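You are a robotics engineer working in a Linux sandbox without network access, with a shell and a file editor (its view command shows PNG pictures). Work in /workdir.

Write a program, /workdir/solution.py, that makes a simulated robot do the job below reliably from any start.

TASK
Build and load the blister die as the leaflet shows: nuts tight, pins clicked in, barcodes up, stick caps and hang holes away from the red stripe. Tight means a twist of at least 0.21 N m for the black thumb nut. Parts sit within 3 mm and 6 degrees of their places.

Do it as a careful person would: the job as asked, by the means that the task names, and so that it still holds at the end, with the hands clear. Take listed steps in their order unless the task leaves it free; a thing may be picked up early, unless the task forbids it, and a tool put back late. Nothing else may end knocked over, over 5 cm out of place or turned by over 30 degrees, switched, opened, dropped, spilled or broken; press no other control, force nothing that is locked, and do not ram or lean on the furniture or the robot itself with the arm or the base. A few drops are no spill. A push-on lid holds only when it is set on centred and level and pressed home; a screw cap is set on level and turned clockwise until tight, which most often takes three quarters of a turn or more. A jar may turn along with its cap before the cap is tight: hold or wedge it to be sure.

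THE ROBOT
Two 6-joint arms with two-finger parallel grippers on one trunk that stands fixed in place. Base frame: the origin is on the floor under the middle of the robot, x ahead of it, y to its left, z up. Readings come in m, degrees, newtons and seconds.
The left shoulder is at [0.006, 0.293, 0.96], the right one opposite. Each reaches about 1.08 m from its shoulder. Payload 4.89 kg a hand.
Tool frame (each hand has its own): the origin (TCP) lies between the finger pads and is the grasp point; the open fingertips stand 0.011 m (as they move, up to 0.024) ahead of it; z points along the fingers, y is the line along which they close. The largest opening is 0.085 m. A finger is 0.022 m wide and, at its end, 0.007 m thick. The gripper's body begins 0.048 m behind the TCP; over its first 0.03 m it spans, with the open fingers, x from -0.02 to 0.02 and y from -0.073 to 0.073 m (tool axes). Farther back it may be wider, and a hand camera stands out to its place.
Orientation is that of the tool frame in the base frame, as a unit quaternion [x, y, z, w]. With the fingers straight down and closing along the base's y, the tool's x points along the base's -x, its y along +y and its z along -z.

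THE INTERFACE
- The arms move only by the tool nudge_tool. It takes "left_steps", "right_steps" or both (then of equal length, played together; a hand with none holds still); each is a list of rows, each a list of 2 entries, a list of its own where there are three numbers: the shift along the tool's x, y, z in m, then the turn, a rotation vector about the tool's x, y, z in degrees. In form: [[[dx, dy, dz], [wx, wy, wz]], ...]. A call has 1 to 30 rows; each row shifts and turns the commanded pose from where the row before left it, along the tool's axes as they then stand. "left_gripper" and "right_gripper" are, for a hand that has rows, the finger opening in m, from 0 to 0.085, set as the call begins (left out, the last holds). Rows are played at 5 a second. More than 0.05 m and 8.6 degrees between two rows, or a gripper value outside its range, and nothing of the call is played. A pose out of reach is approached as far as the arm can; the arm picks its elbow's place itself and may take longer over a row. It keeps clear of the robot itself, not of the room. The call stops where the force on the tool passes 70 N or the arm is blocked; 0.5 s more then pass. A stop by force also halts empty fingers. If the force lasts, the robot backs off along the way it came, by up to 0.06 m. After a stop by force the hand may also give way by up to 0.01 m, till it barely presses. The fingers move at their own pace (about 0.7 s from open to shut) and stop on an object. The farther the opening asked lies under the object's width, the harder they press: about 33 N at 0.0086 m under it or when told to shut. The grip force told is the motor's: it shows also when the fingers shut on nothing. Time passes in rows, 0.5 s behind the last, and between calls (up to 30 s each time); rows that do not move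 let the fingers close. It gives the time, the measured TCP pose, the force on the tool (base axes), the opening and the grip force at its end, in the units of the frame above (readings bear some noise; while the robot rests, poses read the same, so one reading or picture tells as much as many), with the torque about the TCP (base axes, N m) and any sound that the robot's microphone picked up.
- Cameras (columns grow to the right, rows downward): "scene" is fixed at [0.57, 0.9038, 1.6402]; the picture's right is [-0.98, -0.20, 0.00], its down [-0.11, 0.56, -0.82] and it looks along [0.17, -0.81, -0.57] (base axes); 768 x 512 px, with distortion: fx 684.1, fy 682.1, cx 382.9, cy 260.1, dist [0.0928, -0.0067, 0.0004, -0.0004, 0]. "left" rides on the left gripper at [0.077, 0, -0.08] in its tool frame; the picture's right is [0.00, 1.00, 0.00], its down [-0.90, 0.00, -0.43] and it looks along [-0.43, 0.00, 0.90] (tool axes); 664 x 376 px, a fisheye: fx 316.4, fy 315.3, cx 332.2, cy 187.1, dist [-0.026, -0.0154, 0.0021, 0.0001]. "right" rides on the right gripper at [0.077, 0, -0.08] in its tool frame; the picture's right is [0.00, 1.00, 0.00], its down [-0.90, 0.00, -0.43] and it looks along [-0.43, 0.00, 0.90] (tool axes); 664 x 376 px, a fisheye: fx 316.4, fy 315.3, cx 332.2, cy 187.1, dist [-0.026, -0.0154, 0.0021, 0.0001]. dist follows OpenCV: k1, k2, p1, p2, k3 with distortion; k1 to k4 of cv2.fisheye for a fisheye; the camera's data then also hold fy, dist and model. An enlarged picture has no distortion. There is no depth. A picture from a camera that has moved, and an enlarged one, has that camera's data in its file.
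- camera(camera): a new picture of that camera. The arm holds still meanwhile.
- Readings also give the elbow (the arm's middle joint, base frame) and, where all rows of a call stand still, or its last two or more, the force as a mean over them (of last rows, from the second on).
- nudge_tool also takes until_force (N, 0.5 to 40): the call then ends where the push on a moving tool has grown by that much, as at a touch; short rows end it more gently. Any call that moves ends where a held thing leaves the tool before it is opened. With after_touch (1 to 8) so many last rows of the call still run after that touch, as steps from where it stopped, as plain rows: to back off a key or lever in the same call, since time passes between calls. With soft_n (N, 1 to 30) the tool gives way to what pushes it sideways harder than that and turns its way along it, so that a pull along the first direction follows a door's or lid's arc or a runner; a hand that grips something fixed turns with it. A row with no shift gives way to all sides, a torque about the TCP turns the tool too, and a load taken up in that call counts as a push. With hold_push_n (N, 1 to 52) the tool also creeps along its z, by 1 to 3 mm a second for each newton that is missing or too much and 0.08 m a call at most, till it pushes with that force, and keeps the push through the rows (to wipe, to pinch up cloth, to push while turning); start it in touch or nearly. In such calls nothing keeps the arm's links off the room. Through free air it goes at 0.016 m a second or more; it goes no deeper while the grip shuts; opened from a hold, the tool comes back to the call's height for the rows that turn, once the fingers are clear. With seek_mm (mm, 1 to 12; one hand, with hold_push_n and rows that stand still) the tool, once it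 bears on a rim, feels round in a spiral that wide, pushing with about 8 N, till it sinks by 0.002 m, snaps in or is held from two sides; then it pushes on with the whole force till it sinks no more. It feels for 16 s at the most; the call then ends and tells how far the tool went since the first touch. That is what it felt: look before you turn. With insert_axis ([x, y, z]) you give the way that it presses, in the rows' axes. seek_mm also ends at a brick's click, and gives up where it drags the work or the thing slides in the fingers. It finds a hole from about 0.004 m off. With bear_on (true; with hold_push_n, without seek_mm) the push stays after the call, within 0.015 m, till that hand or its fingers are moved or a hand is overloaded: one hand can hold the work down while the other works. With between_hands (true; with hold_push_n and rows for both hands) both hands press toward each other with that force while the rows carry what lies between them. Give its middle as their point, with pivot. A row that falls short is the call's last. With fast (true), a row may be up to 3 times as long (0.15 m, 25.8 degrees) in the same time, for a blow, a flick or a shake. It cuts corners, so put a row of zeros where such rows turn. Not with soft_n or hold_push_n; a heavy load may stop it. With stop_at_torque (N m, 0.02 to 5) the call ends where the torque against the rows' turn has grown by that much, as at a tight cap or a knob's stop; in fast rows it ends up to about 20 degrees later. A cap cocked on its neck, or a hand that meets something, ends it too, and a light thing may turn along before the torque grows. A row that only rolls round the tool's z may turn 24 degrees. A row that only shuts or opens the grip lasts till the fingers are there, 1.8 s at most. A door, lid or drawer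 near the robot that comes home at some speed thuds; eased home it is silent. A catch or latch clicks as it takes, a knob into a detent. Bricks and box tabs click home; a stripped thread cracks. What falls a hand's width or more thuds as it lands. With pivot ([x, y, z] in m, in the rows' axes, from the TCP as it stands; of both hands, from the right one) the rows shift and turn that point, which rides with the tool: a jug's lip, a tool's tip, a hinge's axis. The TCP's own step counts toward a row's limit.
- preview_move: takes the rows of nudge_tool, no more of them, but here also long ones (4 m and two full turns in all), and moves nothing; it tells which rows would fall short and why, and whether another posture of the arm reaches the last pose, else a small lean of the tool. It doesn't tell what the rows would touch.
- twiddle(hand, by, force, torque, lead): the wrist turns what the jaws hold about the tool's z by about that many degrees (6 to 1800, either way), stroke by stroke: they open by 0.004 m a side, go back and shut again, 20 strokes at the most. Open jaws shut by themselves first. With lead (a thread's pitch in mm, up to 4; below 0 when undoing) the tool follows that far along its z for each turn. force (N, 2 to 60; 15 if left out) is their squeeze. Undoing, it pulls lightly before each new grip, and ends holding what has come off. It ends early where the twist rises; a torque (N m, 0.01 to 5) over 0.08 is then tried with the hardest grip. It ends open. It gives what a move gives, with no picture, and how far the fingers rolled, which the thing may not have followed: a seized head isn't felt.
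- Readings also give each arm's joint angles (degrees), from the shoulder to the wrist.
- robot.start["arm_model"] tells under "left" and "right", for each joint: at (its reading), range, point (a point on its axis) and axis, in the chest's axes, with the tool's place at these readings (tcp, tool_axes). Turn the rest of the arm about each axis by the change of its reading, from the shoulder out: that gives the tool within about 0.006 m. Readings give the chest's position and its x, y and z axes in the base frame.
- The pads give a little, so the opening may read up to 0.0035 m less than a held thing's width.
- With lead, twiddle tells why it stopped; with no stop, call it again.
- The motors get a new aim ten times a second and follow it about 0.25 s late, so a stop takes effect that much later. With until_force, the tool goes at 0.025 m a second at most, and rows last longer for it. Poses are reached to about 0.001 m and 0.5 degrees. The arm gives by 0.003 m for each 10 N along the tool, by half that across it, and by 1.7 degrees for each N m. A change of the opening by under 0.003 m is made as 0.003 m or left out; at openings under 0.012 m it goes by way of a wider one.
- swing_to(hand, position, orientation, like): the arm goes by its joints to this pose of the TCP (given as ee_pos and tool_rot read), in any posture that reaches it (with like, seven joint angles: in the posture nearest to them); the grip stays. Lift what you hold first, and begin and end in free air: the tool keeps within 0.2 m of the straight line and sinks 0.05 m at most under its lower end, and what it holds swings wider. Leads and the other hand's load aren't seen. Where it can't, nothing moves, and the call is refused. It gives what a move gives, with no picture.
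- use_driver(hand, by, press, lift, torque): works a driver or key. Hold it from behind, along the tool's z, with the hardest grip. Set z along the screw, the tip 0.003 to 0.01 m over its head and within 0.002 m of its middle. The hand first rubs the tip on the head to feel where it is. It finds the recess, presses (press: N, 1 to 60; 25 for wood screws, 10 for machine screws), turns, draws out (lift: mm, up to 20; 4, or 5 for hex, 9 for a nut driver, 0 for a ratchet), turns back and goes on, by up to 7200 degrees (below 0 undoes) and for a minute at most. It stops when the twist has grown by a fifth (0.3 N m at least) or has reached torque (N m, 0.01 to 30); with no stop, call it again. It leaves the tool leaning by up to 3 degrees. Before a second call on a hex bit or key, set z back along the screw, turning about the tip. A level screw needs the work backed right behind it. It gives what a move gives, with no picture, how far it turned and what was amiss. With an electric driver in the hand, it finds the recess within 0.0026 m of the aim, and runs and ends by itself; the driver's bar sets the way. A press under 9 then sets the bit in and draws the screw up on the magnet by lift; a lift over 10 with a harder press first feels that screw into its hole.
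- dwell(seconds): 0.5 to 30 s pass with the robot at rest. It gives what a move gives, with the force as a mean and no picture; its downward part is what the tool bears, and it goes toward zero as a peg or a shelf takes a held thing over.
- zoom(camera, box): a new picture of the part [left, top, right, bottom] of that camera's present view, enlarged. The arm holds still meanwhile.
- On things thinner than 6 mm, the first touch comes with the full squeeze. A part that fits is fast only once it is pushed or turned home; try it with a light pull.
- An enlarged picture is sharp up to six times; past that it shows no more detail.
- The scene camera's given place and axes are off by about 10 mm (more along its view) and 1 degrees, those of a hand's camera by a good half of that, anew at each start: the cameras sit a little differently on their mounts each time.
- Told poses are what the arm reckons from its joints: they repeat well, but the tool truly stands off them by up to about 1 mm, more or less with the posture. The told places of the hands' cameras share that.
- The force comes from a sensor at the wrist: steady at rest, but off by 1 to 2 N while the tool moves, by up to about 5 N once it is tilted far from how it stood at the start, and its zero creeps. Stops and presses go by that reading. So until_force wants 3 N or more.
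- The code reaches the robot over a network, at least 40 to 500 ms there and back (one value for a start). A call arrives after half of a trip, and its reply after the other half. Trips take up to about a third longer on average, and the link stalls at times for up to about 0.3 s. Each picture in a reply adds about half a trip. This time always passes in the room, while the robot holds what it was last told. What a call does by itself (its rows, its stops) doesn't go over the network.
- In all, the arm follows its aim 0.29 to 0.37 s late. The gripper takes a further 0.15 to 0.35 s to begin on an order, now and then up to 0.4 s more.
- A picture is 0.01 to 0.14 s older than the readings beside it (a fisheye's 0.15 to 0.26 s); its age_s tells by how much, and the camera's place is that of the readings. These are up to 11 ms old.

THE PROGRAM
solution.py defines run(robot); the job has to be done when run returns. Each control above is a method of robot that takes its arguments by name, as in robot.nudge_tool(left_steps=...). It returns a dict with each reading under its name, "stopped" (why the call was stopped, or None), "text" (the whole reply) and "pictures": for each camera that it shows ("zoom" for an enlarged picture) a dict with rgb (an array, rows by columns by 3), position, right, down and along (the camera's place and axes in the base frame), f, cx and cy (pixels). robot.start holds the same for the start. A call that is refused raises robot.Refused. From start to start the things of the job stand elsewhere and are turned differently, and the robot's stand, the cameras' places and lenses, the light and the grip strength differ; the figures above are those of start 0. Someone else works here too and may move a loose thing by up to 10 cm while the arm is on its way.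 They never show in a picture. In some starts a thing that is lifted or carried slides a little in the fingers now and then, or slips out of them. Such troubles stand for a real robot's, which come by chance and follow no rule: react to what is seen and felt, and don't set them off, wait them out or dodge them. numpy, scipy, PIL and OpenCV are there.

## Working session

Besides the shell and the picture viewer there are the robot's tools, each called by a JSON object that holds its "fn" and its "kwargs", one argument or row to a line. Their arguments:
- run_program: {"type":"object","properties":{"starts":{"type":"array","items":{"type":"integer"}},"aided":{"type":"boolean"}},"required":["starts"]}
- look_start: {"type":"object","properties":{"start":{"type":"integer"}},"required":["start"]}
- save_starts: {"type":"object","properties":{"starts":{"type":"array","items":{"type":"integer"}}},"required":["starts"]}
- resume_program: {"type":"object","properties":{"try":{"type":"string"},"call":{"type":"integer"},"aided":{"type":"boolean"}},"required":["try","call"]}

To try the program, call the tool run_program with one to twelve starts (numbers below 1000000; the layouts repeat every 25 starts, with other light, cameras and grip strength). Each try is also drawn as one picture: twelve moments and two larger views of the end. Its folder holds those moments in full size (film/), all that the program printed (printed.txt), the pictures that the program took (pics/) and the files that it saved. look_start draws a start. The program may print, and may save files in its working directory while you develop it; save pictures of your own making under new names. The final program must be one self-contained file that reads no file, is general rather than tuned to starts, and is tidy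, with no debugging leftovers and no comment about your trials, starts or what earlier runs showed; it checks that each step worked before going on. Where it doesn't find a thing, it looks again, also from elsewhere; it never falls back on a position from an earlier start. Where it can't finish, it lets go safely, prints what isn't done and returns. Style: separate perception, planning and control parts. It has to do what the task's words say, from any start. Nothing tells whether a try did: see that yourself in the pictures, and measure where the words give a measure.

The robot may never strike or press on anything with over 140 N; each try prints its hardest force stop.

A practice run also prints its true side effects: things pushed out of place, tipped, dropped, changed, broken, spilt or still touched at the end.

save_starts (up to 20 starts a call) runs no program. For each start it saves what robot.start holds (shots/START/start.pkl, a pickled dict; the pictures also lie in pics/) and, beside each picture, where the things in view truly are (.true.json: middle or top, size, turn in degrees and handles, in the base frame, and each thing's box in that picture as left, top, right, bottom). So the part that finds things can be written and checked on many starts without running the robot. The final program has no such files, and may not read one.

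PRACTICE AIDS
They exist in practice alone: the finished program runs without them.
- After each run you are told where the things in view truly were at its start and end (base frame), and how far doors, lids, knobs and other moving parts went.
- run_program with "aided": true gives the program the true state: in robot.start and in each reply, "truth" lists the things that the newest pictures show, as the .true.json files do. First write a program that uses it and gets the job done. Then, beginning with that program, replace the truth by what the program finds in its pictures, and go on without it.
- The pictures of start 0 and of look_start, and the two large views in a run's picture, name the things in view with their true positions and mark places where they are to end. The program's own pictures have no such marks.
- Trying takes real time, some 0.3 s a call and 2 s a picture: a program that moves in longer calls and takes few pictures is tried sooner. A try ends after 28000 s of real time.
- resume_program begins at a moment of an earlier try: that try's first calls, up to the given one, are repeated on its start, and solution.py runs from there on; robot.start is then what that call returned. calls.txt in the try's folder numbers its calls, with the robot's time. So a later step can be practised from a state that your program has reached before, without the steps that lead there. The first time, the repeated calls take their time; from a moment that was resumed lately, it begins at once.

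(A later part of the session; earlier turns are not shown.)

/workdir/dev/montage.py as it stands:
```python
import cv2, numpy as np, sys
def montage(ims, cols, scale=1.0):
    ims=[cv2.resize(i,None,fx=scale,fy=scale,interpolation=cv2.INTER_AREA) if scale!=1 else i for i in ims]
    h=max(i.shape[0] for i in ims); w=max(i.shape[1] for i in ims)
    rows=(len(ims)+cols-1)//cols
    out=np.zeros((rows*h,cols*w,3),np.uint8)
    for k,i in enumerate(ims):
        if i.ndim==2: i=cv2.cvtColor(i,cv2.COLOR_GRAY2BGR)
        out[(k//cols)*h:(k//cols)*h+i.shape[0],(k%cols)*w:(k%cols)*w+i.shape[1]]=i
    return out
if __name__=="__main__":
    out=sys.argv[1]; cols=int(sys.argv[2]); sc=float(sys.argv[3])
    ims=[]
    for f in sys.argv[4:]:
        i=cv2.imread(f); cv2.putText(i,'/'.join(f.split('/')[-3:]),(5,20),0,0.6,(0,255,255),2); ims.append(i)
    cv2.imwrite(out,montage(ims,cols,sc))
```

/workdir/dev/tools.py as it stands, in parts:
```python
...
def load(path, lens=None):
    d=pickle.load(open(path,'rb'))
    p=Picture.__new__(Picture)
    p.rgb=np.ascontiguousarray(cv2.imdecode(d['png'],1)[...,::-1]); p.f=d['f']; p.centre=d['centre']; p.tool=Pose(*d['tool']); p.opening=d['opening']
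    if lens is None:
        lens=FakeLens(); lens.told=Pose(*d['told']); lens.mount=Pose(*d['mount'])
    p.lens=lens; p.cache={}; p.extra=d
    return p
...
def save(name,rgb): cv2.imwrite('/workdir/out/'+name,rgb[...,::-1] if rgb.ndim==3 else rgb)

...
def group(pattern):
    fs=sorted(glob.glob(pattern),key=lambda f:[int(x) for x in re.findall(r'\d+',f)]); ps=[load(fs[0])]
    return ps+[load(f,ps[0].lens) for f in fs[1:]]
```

```bash
cd /workdir; ls; ls dev dev/src dev/exp runs; cat dev/build.sh; wc -l dev/src/*.py
```

```text
__pycache__
dev
out
pics
runs
shots
solution.py
start0
dev:
base0.py
build.sh
exp
geo1.py
geo2.py
geo3.py
geo4.py
kin0.py
lib.py
montage.py
src
tools.py

dev/exp:
calib0.py
dbg.py
grip1.py
survey.py

dev/src:
00_header.py
10_geometry.py
20_camera.py
30_fit.py
50_kin.py
70_control.py

runs:
003_start0
004_start0
005_start0
006_start0
007_start1
007_start2
007_start3
008_start0
008_start3
009_start4
009_start7
#!/bin/bash
# usage: build.sh [experiment file]
cd /workdir/dev
cat src/*.py > /workdir/dev/lib.py
cp lib.py /workdir/solution.py
if [ -n "$1" ]; then for f in "$@"; do cat $f >> /workdir/solution.py; done; fi
python3 -m py_compile /workdir/solution.py && echo built $(wc -l < /workdir/solution.py) lines
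   13 dev/src/00_header.py
  119 dev/src/10_geometry.py
   95 dev/src/20_camera.py
  147 dev/src/30_fit.py
   47 dev/src/50_kin.py
   77 dev/src/70_control.py
  498 total
```

```bash
cd /workdir; cat dev/src/00_header.py dev/src/10_geometry.py dev/src/20_camera.py
```

```text
"""Builds and loads the blister die.

The file has five parts: geometry, perception, planning, control and the job.
Lengths are in metres and angles in degrees, in the robot's base frame.
"""
from dataclasses import dataclass, field, replace

import cv2
import numpy as np
from scipy import ndimage
from scipy.optimize import least_squares
from scipy.spatial.transform import Rotation


# ----------------------------------------------------------------------------
# Geometry
# ----------------------------------------------------------------------------

MM = 0.001
TABLE = 0.740
UP = np.array([0.0, 0.0, 1.0])
HAND_DOWN = np.diag([-1.0, 1.0, -1.0])


def vec(*values):
    return np.array(values, float)


def unit(v):
    return v / np.linalg.norm(v)


def wrap(angle, period=360.0):
    return (angle + period / 2) % period - period / 2


def heading(angle):
    return vec(np.cos(np.radians(angle)), np.sin(np.radians(angle)), 0.0)


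def bearing(v):
    return float(np.degrees(np.arctan2(v[1], v[0])))


def turn(rotvec):
    return Rotation.from_rotvec(rotvec, degrees=True).as_matrix()


def turn_of(R):
    return Rotation.from_matrix(R).as_rotvec(degrees=True)


def spin(angle):
    return turn(UP * angle)


@dataclass(frozen=True, eq=False)
class Pose:
    """A rigid placement; `a @ b` chains two, and `a(points)` maps points."""
    p: np.ndarray
    R: np.ndarray

    @staticmethod
    def level(x, y, z, yaw=0.0):
        return Pose(vec(x, y, z), spin(yaw))

    def __matmul__(self, other):
        return Pose(self.p + self.R @ other.p, self.R @ other.R)

    def __call__(self, points):
        return np.asarray(points) @ self.R.T + self.p

    @property
    def inv(self):
        return Pose(-self.R.T @ self.p, self.R.T)

    @property
    def yaw(self):
        return bearing(self.R[:, 0])

    @property
    def lean(self):
        return float(np.degrees(np.arccos(min(1.0, abs(self.R[2, 2])))))

    def shifted(self, shift):
        return Pose(self.p + shift, self.R)

    def raised(self, height):
        return self.shifted(UP * height)

    def at_height(self, z):
        return self.raised(z - self.p[2])

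    def backed(self, distance):
        return self.shifted(-distance * self.R[:, 2])

    def gap(self, other):
        """Distance and angle to another pose."""
        return np.linalg.norm(self.p - other.p), np.linalg.norm(turn_of(self.R.T @ other.R))


def hand_pose(p, yaw=0.0, tilt=0.0):
    """Fingers down, the camera behind the heading `yaw`, the fingertips swung ahead by `tilt`."""
    return Pose(np.asarray(p, float), spin(yaw) @ turn(vec(0, -tilt, 0)) @ HAND_DOWN)


def box_corners(low, high):
    return np.array([[x, y, z] for x in (low[0], high[0]) for y in (low[1], high[1]) for z in (low[2], high[2])])


def fingertip(opening):
    """How far the fingertips stand ahead of the tool centre point; they swing on links."""
    return -0.0329 + np.sqrt(0.0572 ** 2 - (opening / 2 - 0.0053) ** 2)


HAND_BOXES_IN_VIEW = 8


def hand_boxes(opening, margin=0.0):
    """The hand as boxes (low and high corner) in the tool frame: fingers first, then body, camera and wrist."""
    inner, tip = opening / 2, fingertip(opening)
    finger = [((-0.011, inner, tip - 0.038), (0.011, inner + 0.0075, tip)),
              ((-0.0075, inner + 0.007, tip - 0.040), (0.0075, inner + 0.0135, tip - 0.006)),
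              ((-0.0135, max(0.0, inner - 0.003), tip - 0.058), (0.0135, inner + 0.029, tip - 0.040)),
              ((-0.0195, 0.0, -0.095), (0.0195, min(0.073, 0.055 + 0.45 * inner), tip - 0.058))]
    boxes = [(vec(*low), vec(*high)) for low, high in finger]
    boxes += [(vec(low[0], -high[1], low[2]), vec(high[0], -low[1], high[2])) for low, high in finger]
    boxes += [(vec(-0.038, -0.040, -0.30), vec(0.038, 0.040, -0.085)),
              (vec(0.038, -0.020, -0.125), vec(0.103, 0.020, -0.072)),
              (vec(-0.060, -0.018, -0.125), vec(-0.038, 0.018, -0.078))]
    return [(low - margin, high + margin) for low, high in boxes]


# ----------------------------------------------------------------------------
# Perception: pictures
# ----------------------------------------------------------------------------

def contrast(a, b):
    return (a - b) / (a + b + 16.0)


# Each cue: how it is got from red, green and blue, and the least fall over two pixels that counts as an edge.
CUES = {
    "red": (lambda r, g, b: contrast(r, g), 0.02),
    "yellow": (lambda r, g, b: contrast((r + g) / 2, b), 0.03),
    "light": (lambda r, g, b: np.log(r + g + b + 40.0), 0.04),
    "white": (lambda r, g, b: np.log(np.minimum(r, b) + 14.0), 0.04),
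}


def sample(image, pixels):
    pixels = pixels.astype(np.float32)
    return cv2.remap(image, pixels[..., 0], pixels[..., 1], cv2.INTER_LINEAR, borderMode=cv2.BORDER_REPLICATE)


class Picture:
    """An enlarged (pinhole) hand-camera picture, with the place it was taken from."""

    def __init__(self, data, lens, opening):
        self.rgb = data["rgb"]
        self.f, self.centre = data["f"], vec(data["cx"], data["cy"])
        self.lens, self.opening = lens, opening
        self.tool = Lens.told_pose(data) @ lens.told.inv
        self.cache = {}

    def cue(self, name):
        if name not in self.cache:
            smooth = cv2.GaussianBlur(self.rgb.astype(np.float32), (0, 0), max(0.7, self.f / 1400))
            self.cache[name] = CUES[name][0](*cv2.split(smooth))
        return self.cache[name]

    def shows(self, pixels):
        """Whether these pixels lie in the picture and aren't hidden by the hand."""
        if "clear" not in self.cache:
            clear = np.zeros(self.rgb.shape[:2], np.uint8)
            clear[2:-2, 2:-2] = 1
            for low, high in hand_boxes(self.opening, margin=1.5 * MM)[:HAND_BOXES_IN_VIEW]:
                corners = self.project(box_corners(low, high), self.lens.mount)
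                cv2.fillConvexPoly(clear, cv2.convexHull(np.clip(corners, -3e4, 3e4).astype(np.int32)), 0)
            self.cache["clear"] = clear
        clear = self.cache["clear"]
        u, v = np.moveaxis(np.clip(np.rint(pixels), 0, vec(*clear.shape[::-1]) - 1).astype(int), -1, 0)
        return clear[v, u] > 0

    @property
    def pose(self):
        return self.tool @ self.lens.mount

    def project(self, points, pose=None):
        q = (pose or self.pose).inv(points)
        return q[..., :2] / np.maximum(q[..., 2:], 1e-4) * self.f + self.centre

    def on_plane(self, pixels, z):
        pixels = (np.asarray(pixels, float) - self.centre) / self.f
        pose = self.pose
        rays = np.concatenate([pixels, np.ones_like(pixels[..., :1])], -1) @ pose.R.T
        return pose.p + rays * ((z - pose.p[2]) / rays[..., 2:])


class Lens:
    """A hand camera: its told mount, the mount found by calibration, and its fisheye."""

    def __init__(self, start, side):
        data, model = start["pictures"][side], start["arm_model"][side]
        axes = Rotation.from_matrix(np.array(model["tool_axes"]).T).as_matrix()
        self.told = Pose(np.array(start[side + "_ee_pos"]), axes).inv @ self.told_pose(data)
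        self.mount = self.told
        self.focal, self.centre = vec(data["f"], data["fy"]), vec(data["cx"], data["cy"])
        self.dist, self.size = np.asarray(data["dist"]), vec(*data["rgb"].shape[1::-1])

    @staticmethod
    def told_pose(data):
        axes = np.stack([data["right"], data["down"], data["along"]], 1)
        return Pose(np.array(data["position"]), Rotation.from_matrix(axes).as_matrix())

    def box_round(self, tool, points, least=56):
        """The square part of the fisheye view that shows `points` when the hand is at `tool`."""
        q = (tool @ self.mount).inv(np.atleast_2d(points))
        r = np.maximum(np.hypot(q[:, 0], q[:, 1]), 1e-9)
        theta = np.arctan2(r, q[:, 2])
        bent = theta * np.polyval([*self.dist[::-1], 1.0], theta ** 2)
        pixels = q[:, :2] * (bent / r)[:, None] * self.focal + self.centre
        low, high = pixels.min(0), pixels.max(0)
        half = np.minimum(max((high - low).max(), least), self.size) / 2
        middle = np.clip((low + high) / 2, half, self.size - half)
        return [int(round(v)) for v in (*(middle - half), *(middle + half))]
```

```bash
cd /workdir; cat dev/src/30_fit.py dev/src/50_kin.py dev/src/70_control.py
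```

```text
# ----------------------------------------------------------------------------
# Perception: fitting a part's edges to pictures
# ----------------------------------------------------------------------------

@dataclass
class Edges:
    """Points on edges, each with its edge's direction and the way out of the side where `cue` is high."""
    cue: str
    points: np.ndarray
    along: np.ndarray
    outward: np.ndarray


def line_edges(cue, a, b, outward, step=2 * MM, trim=1 * MM):
    length = np.linalg.norm(b - a)
    places = np.linspace(trim, length - trim, max(3, int(length / step)))[:, None]
    along = np.tile(unit(b - a), (len(places), 1))
    return Edges(cue, a + places * along, along, np.tile(outward, (len(places), 1)))


def rectangle_edges(cue, middle, size, step=2 * MM, inward=False):
    """A level rectangle with the cue high inside it, or outside if `inward`."""
    x, y = vec(size[0] / 2, 0, 0), vec(0, size[1] / 2, 0)
    return [line_edges(cue, middle + out - side, middle + out + side, unit(out) * (-1 if inward else 1),
                       min(step, np.linalg.norm(side) / 4))
            for out, side in ((x, y), (-x, y), (y, x), (-y, x))]


def circle_edges(cue, middle, radius, count=24, inward=False):
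    angles = np.arange(count) * 2 * np.pi / count
    out = np.stack([np.cos(angles), np.sin(angles), 0 * angles], 1)
    return Edges(cue, middle + radius * out, np.cross(UP, out), -out if inward else out)


@dataclass
class Matches:
    """Model points with the picture lines on which their edges were found."""
    picture: Picture
    points: np.ndarray
    normals: np.ndarray
    offsets: np.ndarray
    found: np.ndarray

    def misses(self, pose, camera=None):
        """How far, in pixels, the model at `pose` lies from the edges found."""
        pixels = self.picture.project(pose(self.points[self.found]), camera)
        return (pixels * self.normals[self.found]).sum(1) - self.offsets[self.found]


def match_edges(picture, pose, edges, search):
    """Looks across each edge, `search` metres either way, for the steepest fall of its cue."""
    depth = picture.pose.inv(pose.p)[2]
    reach = int(np.clip(search * picture.f / max(depth, 0.05), 3, 80)) + 2
    steps = np.arange(-reach, reach + 1, dtype=float)
    rows = []
    for edge in edges:
        pixels = picture.project(pose(edge.points))
        along = picture.project(pose(edge.points + 1e-4 * edge.along)) - pixels
        along /= np.maximum(np.linalg.norm(along, axis=1, keepdims=True), 1e-9)
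        normals = along[:, ::-1] * vec(1, -1)
        out = picture.project(pose(edge.points + 1e-4 * edge.outward)) - pixels
        normals *= np.where((normals * out).sum(1) < 0, -1, 1)[:, None]
        seen = picture.shows(pixels)
        if not seen.any():
            continue
        pixels, normals, along = pixels[seen], normals[seen], along[seen]
        track = pixels[:, None] + steps[None, :, None] * normals[:, None]
        image, least = picture.cue(edge.cue), CUES[edge.cue][1]
        profile = sum(sample(image, track + side * along[:, None]) for side in (-1.5, 0, 1.5)) / 3
        fall = (profile[:, :-2] - profile[:, 2:]) * picture.shows(track[:, 1:-1])
        best = np.argmax((fall * (1 - 0.5 * (steps[1:-1] / reach) ** 2))[:, 1:-1], 1) + 1
        before, peak, after = (fall[np.arange(len(best)), best + k] for k in (-1, 0, 1))
        shift = np.clip(0.5 * (before - after) / np.minimum(before - 2 * peak + after, -1e-9), -1, 1)
        offsets = (pixels * normals).sum(1) + steps[best + 1] + shift
        rows.append((edge.points[seen], normals, offsets, peak > least / max(1.0, picture.f / 1200)))
    if not rows:
        return Matches(picture, np.zeros((0, 3)), np.zeros((0, 2)), np.zeros(0), np.zeros(0, bool))
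    return Matches(picture, *(np.concatenate(column) for column in zip(*rows)))


def robust_solve(misses, count, scale, prior=None):
    """Gauss-Newton on `misses(x)` that gives little weight to those beyond `scale`."""
    x, step = np.zeros(count), 0.01
    prior = np.diag(1e-3 + (np.zeros(count) if prior is None else np.asarray(prior)))
    base = misses(x)
    slopes = np.stack([(misses(step * e) - base) / step for e in np.eye(count)], 1)
    for width in scale * vec(3, 2, 1.5, 1, 1, 1):
        now = base + slopes @ x
        weighted = slopes / (1 + (now / width) ** 2)[:, None] ** 2
        x = x - np.linalg.solve(weighted.T @ slopes + prior, weighted.T @ now + prior @ x)
    return x


LEVEL = np.eye(6)[[0, 1, 5]]
LEVEL_ANY_HEIGHT = np.eye(6)[[0, 1, 2, 5]]
SHIFT_LEVEL = np.eye(6)[[0, 1]]
ANY_WAY = np.eye(6)


def nudged(pose, change):
    """The pose after a shift (mm) and a turn (degrees) in its own axes."""
    return pose @ Pose(change[:3] * MM, turn(change[3:]))


def fit_edges(pictures, pose, outline, freedom=LEVEL, search=6 * MM, tolerance=0.6 * MM):
    """Moves `pose` within `freedom` till `outline(eye)` lies on the pictures' edges.

    Returns the pose and the share of the visible outline that was found there."""
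    share = 0.0
    for width in np.geomspace(search, 1.0 * MM, 5):
        matches = [match_edges(p, pose, outline(pose.inv(p.pose.p)), width) for p in pictures]
        scales = [m.picture.pose.inv(pose.p)[2] / m.picture.f / MM for m in matches]
        if sum(m.found.sum() for m in matches) < 4 * len(freedom):
            return pose, 0.0

        def misses(x, start=pose):
            moved = nudged(start, x @ freedom)
            return np.concatenate([m.misses(moved) * s for m, s in zip(matches, scales)])

        x = robust_solve(misses, len(freedom), 0.45 * width / MM, np.full(len(freedom), 0.02))
        share = (np.abs(misses(x)) < max(tolerance / MM, max(scales))).sum() / sum(len(m.found) for m in matches)
        pose = nudged(pose, x @ freedom)
    return pose, share


def calibrate(lens, pictures, pose, outline):
    """Finds the camera's true mount from pictures of one level part; returns the part's pose and the misfit."""
    misfit = np.inf
    matches, places = [], []
    for picture in pictures:
        place, share = fit_edges([picture], pose, outline, LEVEL, 16 * MM)
        place, share = fit_edges([picture], place, outline, LEVEL_ANY_HEIGHT, 5 * MM)
        if share > 0.6:
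            matches.append(match_edges(picture, place, outline(place.inv(picture.pose.p)), 1.5 * MM))
    if len(matches) < 4:
        return pose, misfit
    for scale in (30.0, 4.0, 1.0, 0.7):
        def misses(x):
            mount, place = nudged(lens.mount, x[:6]), nudged(pose, x[6:] @ LEVEL)
            return np.concatenate([m.misses(place, m.picture.tool @ mount) for m in matches])

        x = robust_solve(misses, 9, scale)
        misfit = float(np.percentile(np.abs(misses(x)), 80))
        lens.mount, pose = nudged(lens.mount, x[:6]), nudged(pose, x[6:] @ LEVEL)
    return pose, misfit


# ----------------------------------------------------------------------------
# Planning: reach
# ----------------------------------------------------------------------------

class Reach:
    """Closed-form reach of one arm."""
    STRETCH, ROLL_LIMIT = 0.817, 175.0
    WRIST_ASIDE, WRIST_AHEAD, TOOL_LENGTH = 0.134, 0.100, 0.242

    def __init__(self, start, side):
        self.sign = 1.0 if side == "right" else -1.0
        self.base = np.array(start["arm_model"][side]["point"][0]) + start["chest position"]

    def solve(self, tool):
        """Shoulder-to-wrist distance, the wrist's roll (counter-clockwise from above), the arm's bearing."""
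        axis = tool.R[:, 2]
        wrist = tool.p - self.TOOL_LENGTH * axis - self.base
        aside = np.degrees(np.arcsin(min(1.0, self.WRIST_ASIDE / np.hypot(*wrist[:2]))))
        swing = bearing(wrist) - self.sign * aside
        link = unit(np.cross(axis, heading(swing + 90)))
        elbow_line = wrist - self.WRIST_AHEAD * link
        ahead = -tool.R[:, 0]
        roll = np.degrees(np.arctan2(np.cross(ahead, link) @ axis, link @ ahead))
        return np.hypot(elbow_line @ heading(swing), elbow_line[2]), roll, swing

    def margin(self, tool):
        """How far the pose lies inside the arm's reach; negative outside it or past the wrist's stop."""
        stretch, roll, _ = self.solve(tool)
        return min(self.STRETCH - stretch, (self.ROLL_LIMIT - abs(roll)) * 2 * MM)

    def split(self, tool):
        """An orientation as a lean from straight down and a yaw that doesn't wrap at the wrist's stop."""
        axis = tool.R[:, 2]
        hinge = np.cross(-UP, axis)
        lean = hinge / max(np.linalg.norm(hinge), 1e-9) * np.degrees(np.arctan2(np.linalg.norm(hinge), -axis[2]))
        yaw = bearing((turn(-lean) @ tool.R @ HAND_DOWN)[:, 0])
        _, roll, swing = self.solve(tool)
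        return lean, swing + roll + wrap(yaw - swing - roll)

    def line(self, start, end, fractions):
        """Poses along a straight move, turning the way round that the wrist allows."""
        (lean0, yaw0), (lean1, yaw1) = self.split(start), self.split(end)
        return [Pose(start.p + t * (end.p - start.p),
                     turn(lean0 + t * (lean1 - lean0)) @ spin(yaw0 + t * (yaw1 - yaw0)) @ HAND_DOWN)
                for t in fractions]


# ----------------------------------------------------------------------------
# Control
# ----------------------------------------------------------------------------

class Trouble(Exception):
    """A step went wrong in a way that another attempt may mend."""


class Arm:
    """One arm with its gripper and camera."""
    ROW_TIME, ROW_SHIFT, ROW_TURN, ROWS = 0.2, 0.048, 8.3, 30

    def __init__(self, robot, side):
        self.robot, self.side = robot, side
        self.reach, self.lens = Reach(robot.start, side), Lens(robot.start, side)
        self.reply = robot.start
        self.aim = self.pose

    def read(self, name):
        return self.reply[f"{self.side}_{name}"]

    @property
    def pose(self):
        return Pose(np.array(self.read("ee_pos")), Rotation.from_quat(self.read("tool_rot")).as_matrix())

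    @property
    def opening(self):
        return self.read("grip_width")

    @property
    def force(self):
        return np.array(self.read("wrist_force"))

    def play(self, poses, opening=None, rest=0, **options):
        """Runs through the poses, one a row; returns why it was stopped, or None."""
        poses = list(poses)
        poses += (poses[-1:] or [self.aim]) * rest
        while poses:
            batch, poses = poses[:self.ROWS], poses[self.ROWS:]
            steps = [a.inv @ b for a, b in zip([self.aim] + batch, batch)]
            call = {self.side + "_steps": [[s.p.tolist(), turn_of(s.R).tolist()] for s in steps]}
            if opening is not None:
                call[self.side + "_gripper"] = float(np.clip(opening, 0.0, 0.085))
                opening = None
            self.reply = self.robot.nudge_tool(**call, **options)
            self.aim = batch[-1]
            if self.reply["stopped"]:
                self.aim = self.pose
                return self.reply["stopped"]
        return None

    def rows(self, start, end, speed):
        """The rows of a straight move."""
        (lean0, yaw0), (lean1, yaw1) = self.reach.split(start), self.reach.split(end)
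        angle = np.hypot(np.linalg.norm(lean1 - lean0), yaw1 - yaw0)
        shift = np.linalg.norm(end.p - start.p)
        count = int(np.ceil(max(shift / min(self.ROW_SHIFT, speed * self.ROW_TIME), angle / self.ROW_TURN, 1e-6)))
        while True:
            poses = self.reach.line(start, end, np.arange(1, count + 1) / count)
            if max(a.gap(b)[1] for a, b in zip([start] + poses, poses)) <= self.ROW_TURN + 0.2:
                return poses
            count += 1

    def move(self, *waypoints, speed=0.24, **options):
        poses = [self.aim]
        for waypoint in waypoints:
            poses += self.rows(poses[-1], waypoint, speed)
        return self.play(poses[1:], **options)

    def look(self, points=None, least=56):
        """An enlarged picture round `points`; without them, the widest square one."""
        if points is None:
            points, least = (self.aim @ self.lens.mount)(UP), self.lens.size[1]
        reply = self.robot.zoom(camera=self.side, box=self.lens.box_round(self.aim, points, least))
        return Picture(reply["pictures"]["zoom"], self.lens, self.opening)
```

```bash
cd /workdir; cat dev/tools.py dev/exp/dbg.py dev/exp/survey.py dev/exp/calib0.py dev/exp/grip1.py; ls runs/005_start0 runs/007_start1 runs/008_start0 runs/009_start4 shots/0 shots/0/*; python3 -c "
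import json;print(json.dumps(json.load(open('/workdir/shots/0/pics/000_scene.true.json')))[:3000])"
```

```text
import sys, pickle, glob, json, re, cv2, numpy as np
sys.path.insert(0,'/workdir/dev')
import lib
from lib import *
from montage import montage
np.set_printoptions(precision=4, suppress=True, linewidth=200)
class FakeLens: pass
def load(path, lens=None):
    d=pickle.load(open(path,'rb'))
    p=Picture.__new__(Picture)
    p.rgb=np.ascontiguousarray(cv2.imdecode(d['png'],1)[...,::-1]); p.f=d['f']; p.centre=d['centre']; p.tool=Pose(*d['tool']); p.opening=d['opening']
    if lens is None:
        lens=FakeLens(); lens.told=Pose(*d['told']); lens.mount=Pose(*d['mount'])
    p.lens=lens; p.cache={}; p.extra=d
    return p
def things(s):
    seen={}
    for c in ('scene','left','right'):
        for t in json.load(open(f'/workdir/shots/{s%25}/pics/000_{c}.true.json'))['things']:
            seen[(t['name'],tuple(t['centre']))]=t
    return list(seen.values())
def ortho(pic,x0,x1,y0,y1,z,res):
    xs=np.arange(x1,x0,-res); ys=np.arange(y1,y0,-res)
    X,Y=np.meshgrid(xs,ys,indexing='ij')
    uv=pic.project(np.stack([X,Y,np.full_like(X,z)],-1)).astype(np.float32)
    return cv2.remap(pic.rgb,uv[...,0],uv[...,1],cv2.INTER_LINEAR)
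def save(name,rgb): cv2.imwrite('/workdir/out/'+name,rgb[...,::-1] if rgb.ndim==3 else rgb)

def draw(pic,pose,outline,im=None,mask=True):
    im=pic.rgb.copy() if im is None else im
    for e in outline(pose.inv(pic.pose.p)):
        uv=pic.project(pose(e.points))
        for (u,v),s in zip(uv,pic.shows(uv)):
            cv2.circle(im,(int(u*16),int(v*16)),12,(0,255,255) if s else (255,0,255),-1,cv2.LINE_AA,4)
    return im
def ortho_at(pic,pose,x0,x1,y0,y1,z,res):
    xs=np.arange(x1,x0,-res); ys=np.arange(y1,y0,-res)
    X,Y=np.meshgrid(xs,ys,indexing='ij')
    uv=pic.project(pose(np.stack([X,Y,np.full_like(X,z)],-1))).astype(np.float32)
    return cv2.remap(pic.rgb,uv[...,0],uv[...,1],cv2.INTER_CUBIC)
def group(pattern):
    fs=sorted(glob.glob(pattern),key=lambda f:[int(x) for x in re.findall(r'\d+',f)]); ps=[load(fs[0])]
    return ps+[load(f,ps[0].lens) for f in fs[1:]]

import pickle, time
np.set_printoptions(precision=4, suppress=True, linewidth=200)
def keep(pic, name, **extra):
    ok, buf = cv2.imencode('.png', pic.rgb[..., ::-1])
    pickle.dump(dict(png=buf, f=pic.f, centre=pic.centre, tool=(pic.tool.p, pic.tool.R), told=(pic.lens.told.p, pic.lens.told.R), mount=(pic.lens.mount.p, pic.lens.mount.R), opening=pic.opening, **extra), open(name + '.pk', 'wb'))
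    return pic
def state(arm, tag=''):
    d = arm.pose.p - arm.aim.p
    print(f"{tag} t={arm.reply['time']} p={(arm.pose.p*1000).round(1)} w={arm.opening} g={arm.read('finger_force')} F={arm.force} T={arm.read('ft_torque')}")
    extra = [l for l in arm.reply['text'].split('\n') if not l.startswith(('time', 'left', 'right', 'chest', 'truth'))]
    if extra: print('   >>', extra)
def truth(robot, side='right'):
    return robot.camera(camera='scene')['truth']
def run(robot):
    L, R = Arm(robot, 'left'), Arm(robot, 'right')
    for i,(x,y) in enumerate([(0.66,0.14),(0.86,0.14)]):
        L.move(hand_pose([x,y,1.04],0,-10), rest=1); keep(L.look(),f'sl{i}')
    L.move(hand_pose([0.5,0.42,1.05]))
    for i,(x,y) in enumerate([(0.62,-0.62),(0.84,-0.62),(0.84,-0.24),(0.62,-0.24)]):
        R.move(hand_pose([x,y,1.04],0,-10), rest=1); keep(R.look(),f'sr{i}'); state(R)
def stripe(pic, z, region):
    im=cv2.GaussianBlur(pic.rgb,(0,0),1).astype(float)+4
    m=((im[...,0]>1.75*im[...,1])&(im[...,0]>1.6*im[...,2])).astype(np.uint8)
    n,lab=cv2.connectedComponents(m); best=None
    for i in range(1,n):
        v,u=np.nonzero(lab==i)
        if len(u)<150: continue
        P=pic.on_plane(np.stack([u,v],1),z)[:,:2]; c=P.mean(0); w,V=np.linalg.eigh(np.cov(P.T)); size=np.sqrt(12*w)
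        if size[0]<0.012 and 0.09<size[1]<0.15 and region[0]<c[1]<region[1]:
            best=(c,wrap(bearing(V[:,0]),180)); print('stripe',c,size,best[1])
    return best
def view(target,yaw,tilt,dist,lens):
    T=hand_pose([0,0,0],yaw,tilt); c=T@lens.mount
    return T.shifted(np.array(target)-c(UP*dist))
def run(robot):
    L, R = Arm(robot, 'left'), Arm(robot, 'right')
    L.move(hand_pose([0.82,0.14,1.04],0,-10), rest=1); p=keep(L.look(),'sl')
    c,yaw=stripe(p,0.77,(-0.02,0.4)); B=vec(*c,0.77)+0.07*heading(yaw)
    R.move(hand_pose([0.5,-0.5,1.05]))
    k=0
    for yw,t,d in [(0,0,0.33),(0,0,0.23),(80,0,0.23),(80,0,0.33),(140,0,0.3),(-80,0,0.23),(-80,0,0.33),(-160,0,0.3),(-160,-20,0.3)]:
        T=view(B,yw,t,d,L.lens)
        if L.reach.margin(T)<0.003: print('skip',yw,t,d); continue
        L.move(T,rest=2); keep(L.look(),f'cl{k}',B=B,yaw=yaw); k+=1
    L.move(hand_pose([0.5,0.42,1.05]))
    R.move(hand_pose([0.82,-0.22,1.04],0,-10), rest=1); p=keep(R.look(),'sr')
    c,yaw=stripe(p,0.752,(-0.4,-0.05)); B=vec(*c,0.752)+0.02*heading(yaw); k=0
    for yw,t,d in [(0,0,0.35),(0,0,0.25),(0,-20,0.3),(90,0,0.25),(90,0,0.35),(160,0,0.3),(160,-30,0.3),(-90,0,0.25),(-90,0,0.35),(-90,20,0.3),(-150,0,0.3)]:
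        T=view(B,yw,t,d,R.lens)
        if R.reach.margin(T)<0.003: print('skip',yw,t,d); continue
        R.move(T,rest=2); keep(R.look(),f'cr{k}',B=B,yaw=yaw); k+=1
    # fingertip reach by touch
    S=vec(*c,0.752)+0.08*heading(yaw)
    R.move(hand_pose(S+UP*0.1))
    for w in (0.085,0.058,0.03,0.012,0.0):
        R.move(hand_pose(S+UP*0.034),opening=w,rest=4,speed=0.1)
        R.move(hand_pose(S+UP*0.004),speed=0.005,until_force=4); state(R,'touch %g'%w)
        R.move(hand_pose(S+UP*0.034))
def find(robot,name,near):
    T=[t for t in robot.camera(camera='right')['truth'] if t['name']==name]
    t=min(T,key=lambda t:np.linalg.norm(np.array(t['centre'])[:2]-near[:2])); return t
def run(robot):
    R = Arm(robot, 'right')
    T=robot.start['truth']
    hard = robot.start['left_ee_pos'][1]>0.05
    for name,W,top,widths in (('trial card',0.058,0.758,(0.0577,0.057) if not hard else (0.056,0.0)),('trial blister',0.05,0.771,(0.0495,0.048) if not hard else (0.046,0.0))):
        things=sorted({tuple(t['centre']):t for t in T if t['name']==name}.values(),key=lambda t:t['centre'][0])
        for t,w in zip(things,widths):
            yaw=wrap(t['yaw']+90,180); c=vec(*t['centre'][:2],top-0.004)
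            for tilt in (0,10,20,25):
                G=hand_pose(c,yaw,tilt).backed(fingertip(W))
                if R.reach.margin(G.raised(0.04))>0.003: break
            R.move(R.aim.at_height(0.88),G.at_height(0.88),G.raised(0.04),opening=W+0.014)
            R.move(G,speed=0.04,rest=1); state(R,f'{name} {w} tilt {tilt}')
            R.play([],opening=w,rest=6); state(R,'closed')
            R.move(G.raised(0.04),speed=0.05,rest=3); state(R,'lifted')
            print('   truth',{k:v for k,v in find(robot,name,c).items() if k not in('box','name')})
            keep(R.look(),f'{name}{w}')
            R.move(G.raised(0.001),speed=0.04,rest=1)
            R.play([],opening=W+0.014,rest=4)
            R.move(G.raised(0.05),speed=0.1)
    R.move(R.aim.at_height(0.9))
shots/0/start.pkl

runs/005_start0:
L00.pkl
L00.png
L01.pkl
L01.png
L10.pkl
L10.png
L11.pkl
L11.png
L20.pkl
L20.png
L21.pkl
L21.png
base.pkl
base.png
blister.pkl
blister.png
calls.txt
card.pkl
card.png
film
film.png
pics
pin1.pkl
pin1.png
pin2.pkl
pin2.png
pin3.pkl
pin3.png
printed.txt
solution.py
stick.pkl
stick.png
strip.pkl
strip.png

runs/007_start1:
calls.txt
film
film.png
pics
printed.txt
sl0.pk
sl1.pk
solution.py
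sr0.pk
sr1.pk
sr2.pk
sr3.pk

runs/008_start0:
calls.txt
cl0.pk
cl1.pk
cl2.pk
cr0.pk
cr1.pk
cr10.pk
cr2.pk
cr3.pk
cr4.pk
cr5.pk
cr6.pk
cr7.pk
cr8.pk
cr9.pk
film
film.png
pics
printed.txt
sl.pk
solution.py
sr.pk

runs/009_start4:
calls.txt
film
film.png
pics
printed.txt
solution.py
trial blister0.0.pk
trial blister0.046.pk
trial card0.0.pk
trial card0.056.pk

shots/0:
pics
start.pkl

shots/0/pics:
000_left.json
000_left.png
000_left.true.json
000_right.json
000_right.png
000_right.true.json
000_scene.json
000_scene.png
000_scene.true.json
{"time_s": 0.0, "things": [{"name": "nest board", "centre": [0.942, 0.108, 0.765], "size": [0.236, 0.18, 0.01], "yaw": -98.0, "tilt": 0, "foot_top_z": [0.76, 0.77], "box": [191, 357, 349, 483]}, {"name": "riser bar", "centre": [0.671, 0.084, 0.752], "size": [0.024, 0.15, 0.024], "yaw": -11.0, "tilt": 0, "foot_top_z": [0.74, 0.764], "box": [409, 394, 451, 469]}, {"name": "trial blister", "centre": [0.755, -0.412, 0.755], "size": [0.05, 0.134, 0.031], "yaw": -88.0, "tilt": 0, "foot_top_z": [0.74, 0.771], "box": [396, 252, 456, 275]}, {"name": "trial glue stick", "centre": [0.689, -0.732, 0.752], "size": [0.024, 0.105, 0.024], "yaw": 140.0, "tilt": 0, "foot_top_z": [0.74, 0.764], "box": [451, 194, 484, 214]}, {"name": "trial card", "centre": [0.982, -0.337, 0.758], "size": [0.058, 0.15, 0.001], "yaw": -78.0, "tilt": 0, "foot_top_z": [0.758, 0.759], "box": [289, 265, 355, 280]}, {"name": "riser bar", "centre": [0.777, 0.095, 0.752], "size": [0.024, 0.15, 0.024], "yaw": -168.0, "tilt": 0, "foot_top_z": [0.74, 0.764], "box": [361, 390, 376, 465]}, {"name": "trial blister", "centre": [0.72, -0.588, 0.755], "size": [0.05, 0.134, 0.031], "yaw": 18.0, "tilt": 0, "foot_top_z": [0.74, 0.771], "box": [436, 210, 465, 246]}, {"name": "trial glue stick",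 "centre": [0.907, -0.65, 0.752], "size": [0.024, 0.105, 0.024], "yaw": 134.0, "tilt": 0, "foot_top_z": [0.74, 0.764], "box": [363, 203, 402, 222]}, {"name": "trial card", "centre": [0.919, -0.485, 0.758], "size": [0.058, 0.15, 0.001], "yaw": -62.0, "tilt": 0, "foot_top_z": [0.758, 0.759], "box": [332, 231, 397, 253]}, {"name": "guide pin", "centre": [0.676, -0.031, 0.746], "size": [0.012, 0.012, 0.027], "yaw": 145.0, "tilt": 90, "foot_top_z": [0.74, 0.752], "box": [431, 381, 443, 391]}, {"name": "guide pin", "centre": [0.787, -0.331, 0.746], "size": [0.012, 0.012, 0.027], "yaw": 34.0, "tilt": 90, "foot_top_z": [0.74, 0.752], "box": [400, 284, 412, 289]}, {"name": "guide pin", "centre": [0.647, -0.344, 0.746], "size": [0.012, 0.012, 0.027], "yaw": 108.0, "tilt": 90, "foot_top_z": [0.74, 0.752], "box": [466, 286, 472, 295]}, {"name": "guide pin", "centre": [0.754, -0.106, 0.746], "size": [0.012, 0.012, 0.027], "yaw": -105.0, "tilt": 90, "foot_top_z": [0.74, 0.752], "box": [399, 348, 407, 359]}, {"name": "guide pin", "centre": [0.729, -0.065, 0.746], "size": [0.012, 0.012, 0.027], "yaw": 152.0, "tilt": 90, "foot_top_z": [0.74, 0.752], "box": [406, 365, 419, 374]}, {"name": "guide pin", "centre": [0.994, -0.184, 0.746], "size": [0.012, 0.012, 0.027], "yaw": 170.0, "tilt": 90, "foot_top_z": [0.74, 0.752], "box": [292, 313, 304, 320]}, {"name": "black thumb nut", "centre": [0.797, -0.015, 0.748], "size": [0.028, 0.028, 0.016], "yaw": 172.0, "tilt": 0, "foot_top_z": [0.74, 0.756], "box": [364, 374, 379, 390]}]}
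```

View /workdir/start0/pics/000_scene.png

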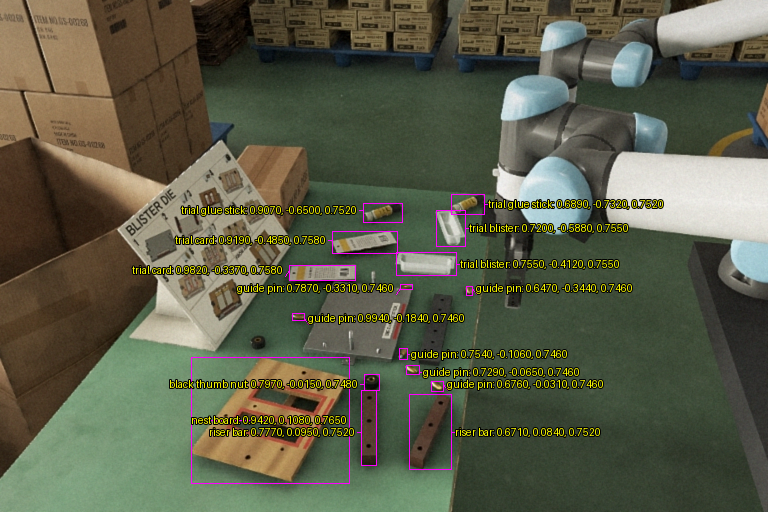

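```bash
cd /workdir; python3 dev/montage.py out/leaf.png 3 0.75 runs/005_start0/L00.png runs/005_start0/L10.png runs/005_start0/L20.png runs/005_start0/L01.png runs/005_start0/L11.png runs/005_start0/L21.png; python3 - <<'E'
import sys; sys.path.insert(0,'dev')
from tools import *
ims=[]
for s in (1,2,3):
    ps=group(f'runs/007_start{s}/sl1.pk')+group(f'runs/007_start{s}/sr[12].pk')
    ims.append(np.hstack([p.rgb for p in ps]))
save('survey.png',cv2.resize(np.vstack(ims),None,fx=0.8,fy=0.8,interpolation=cv2.INTER_AREA))
E
```

```text
(no output)
```

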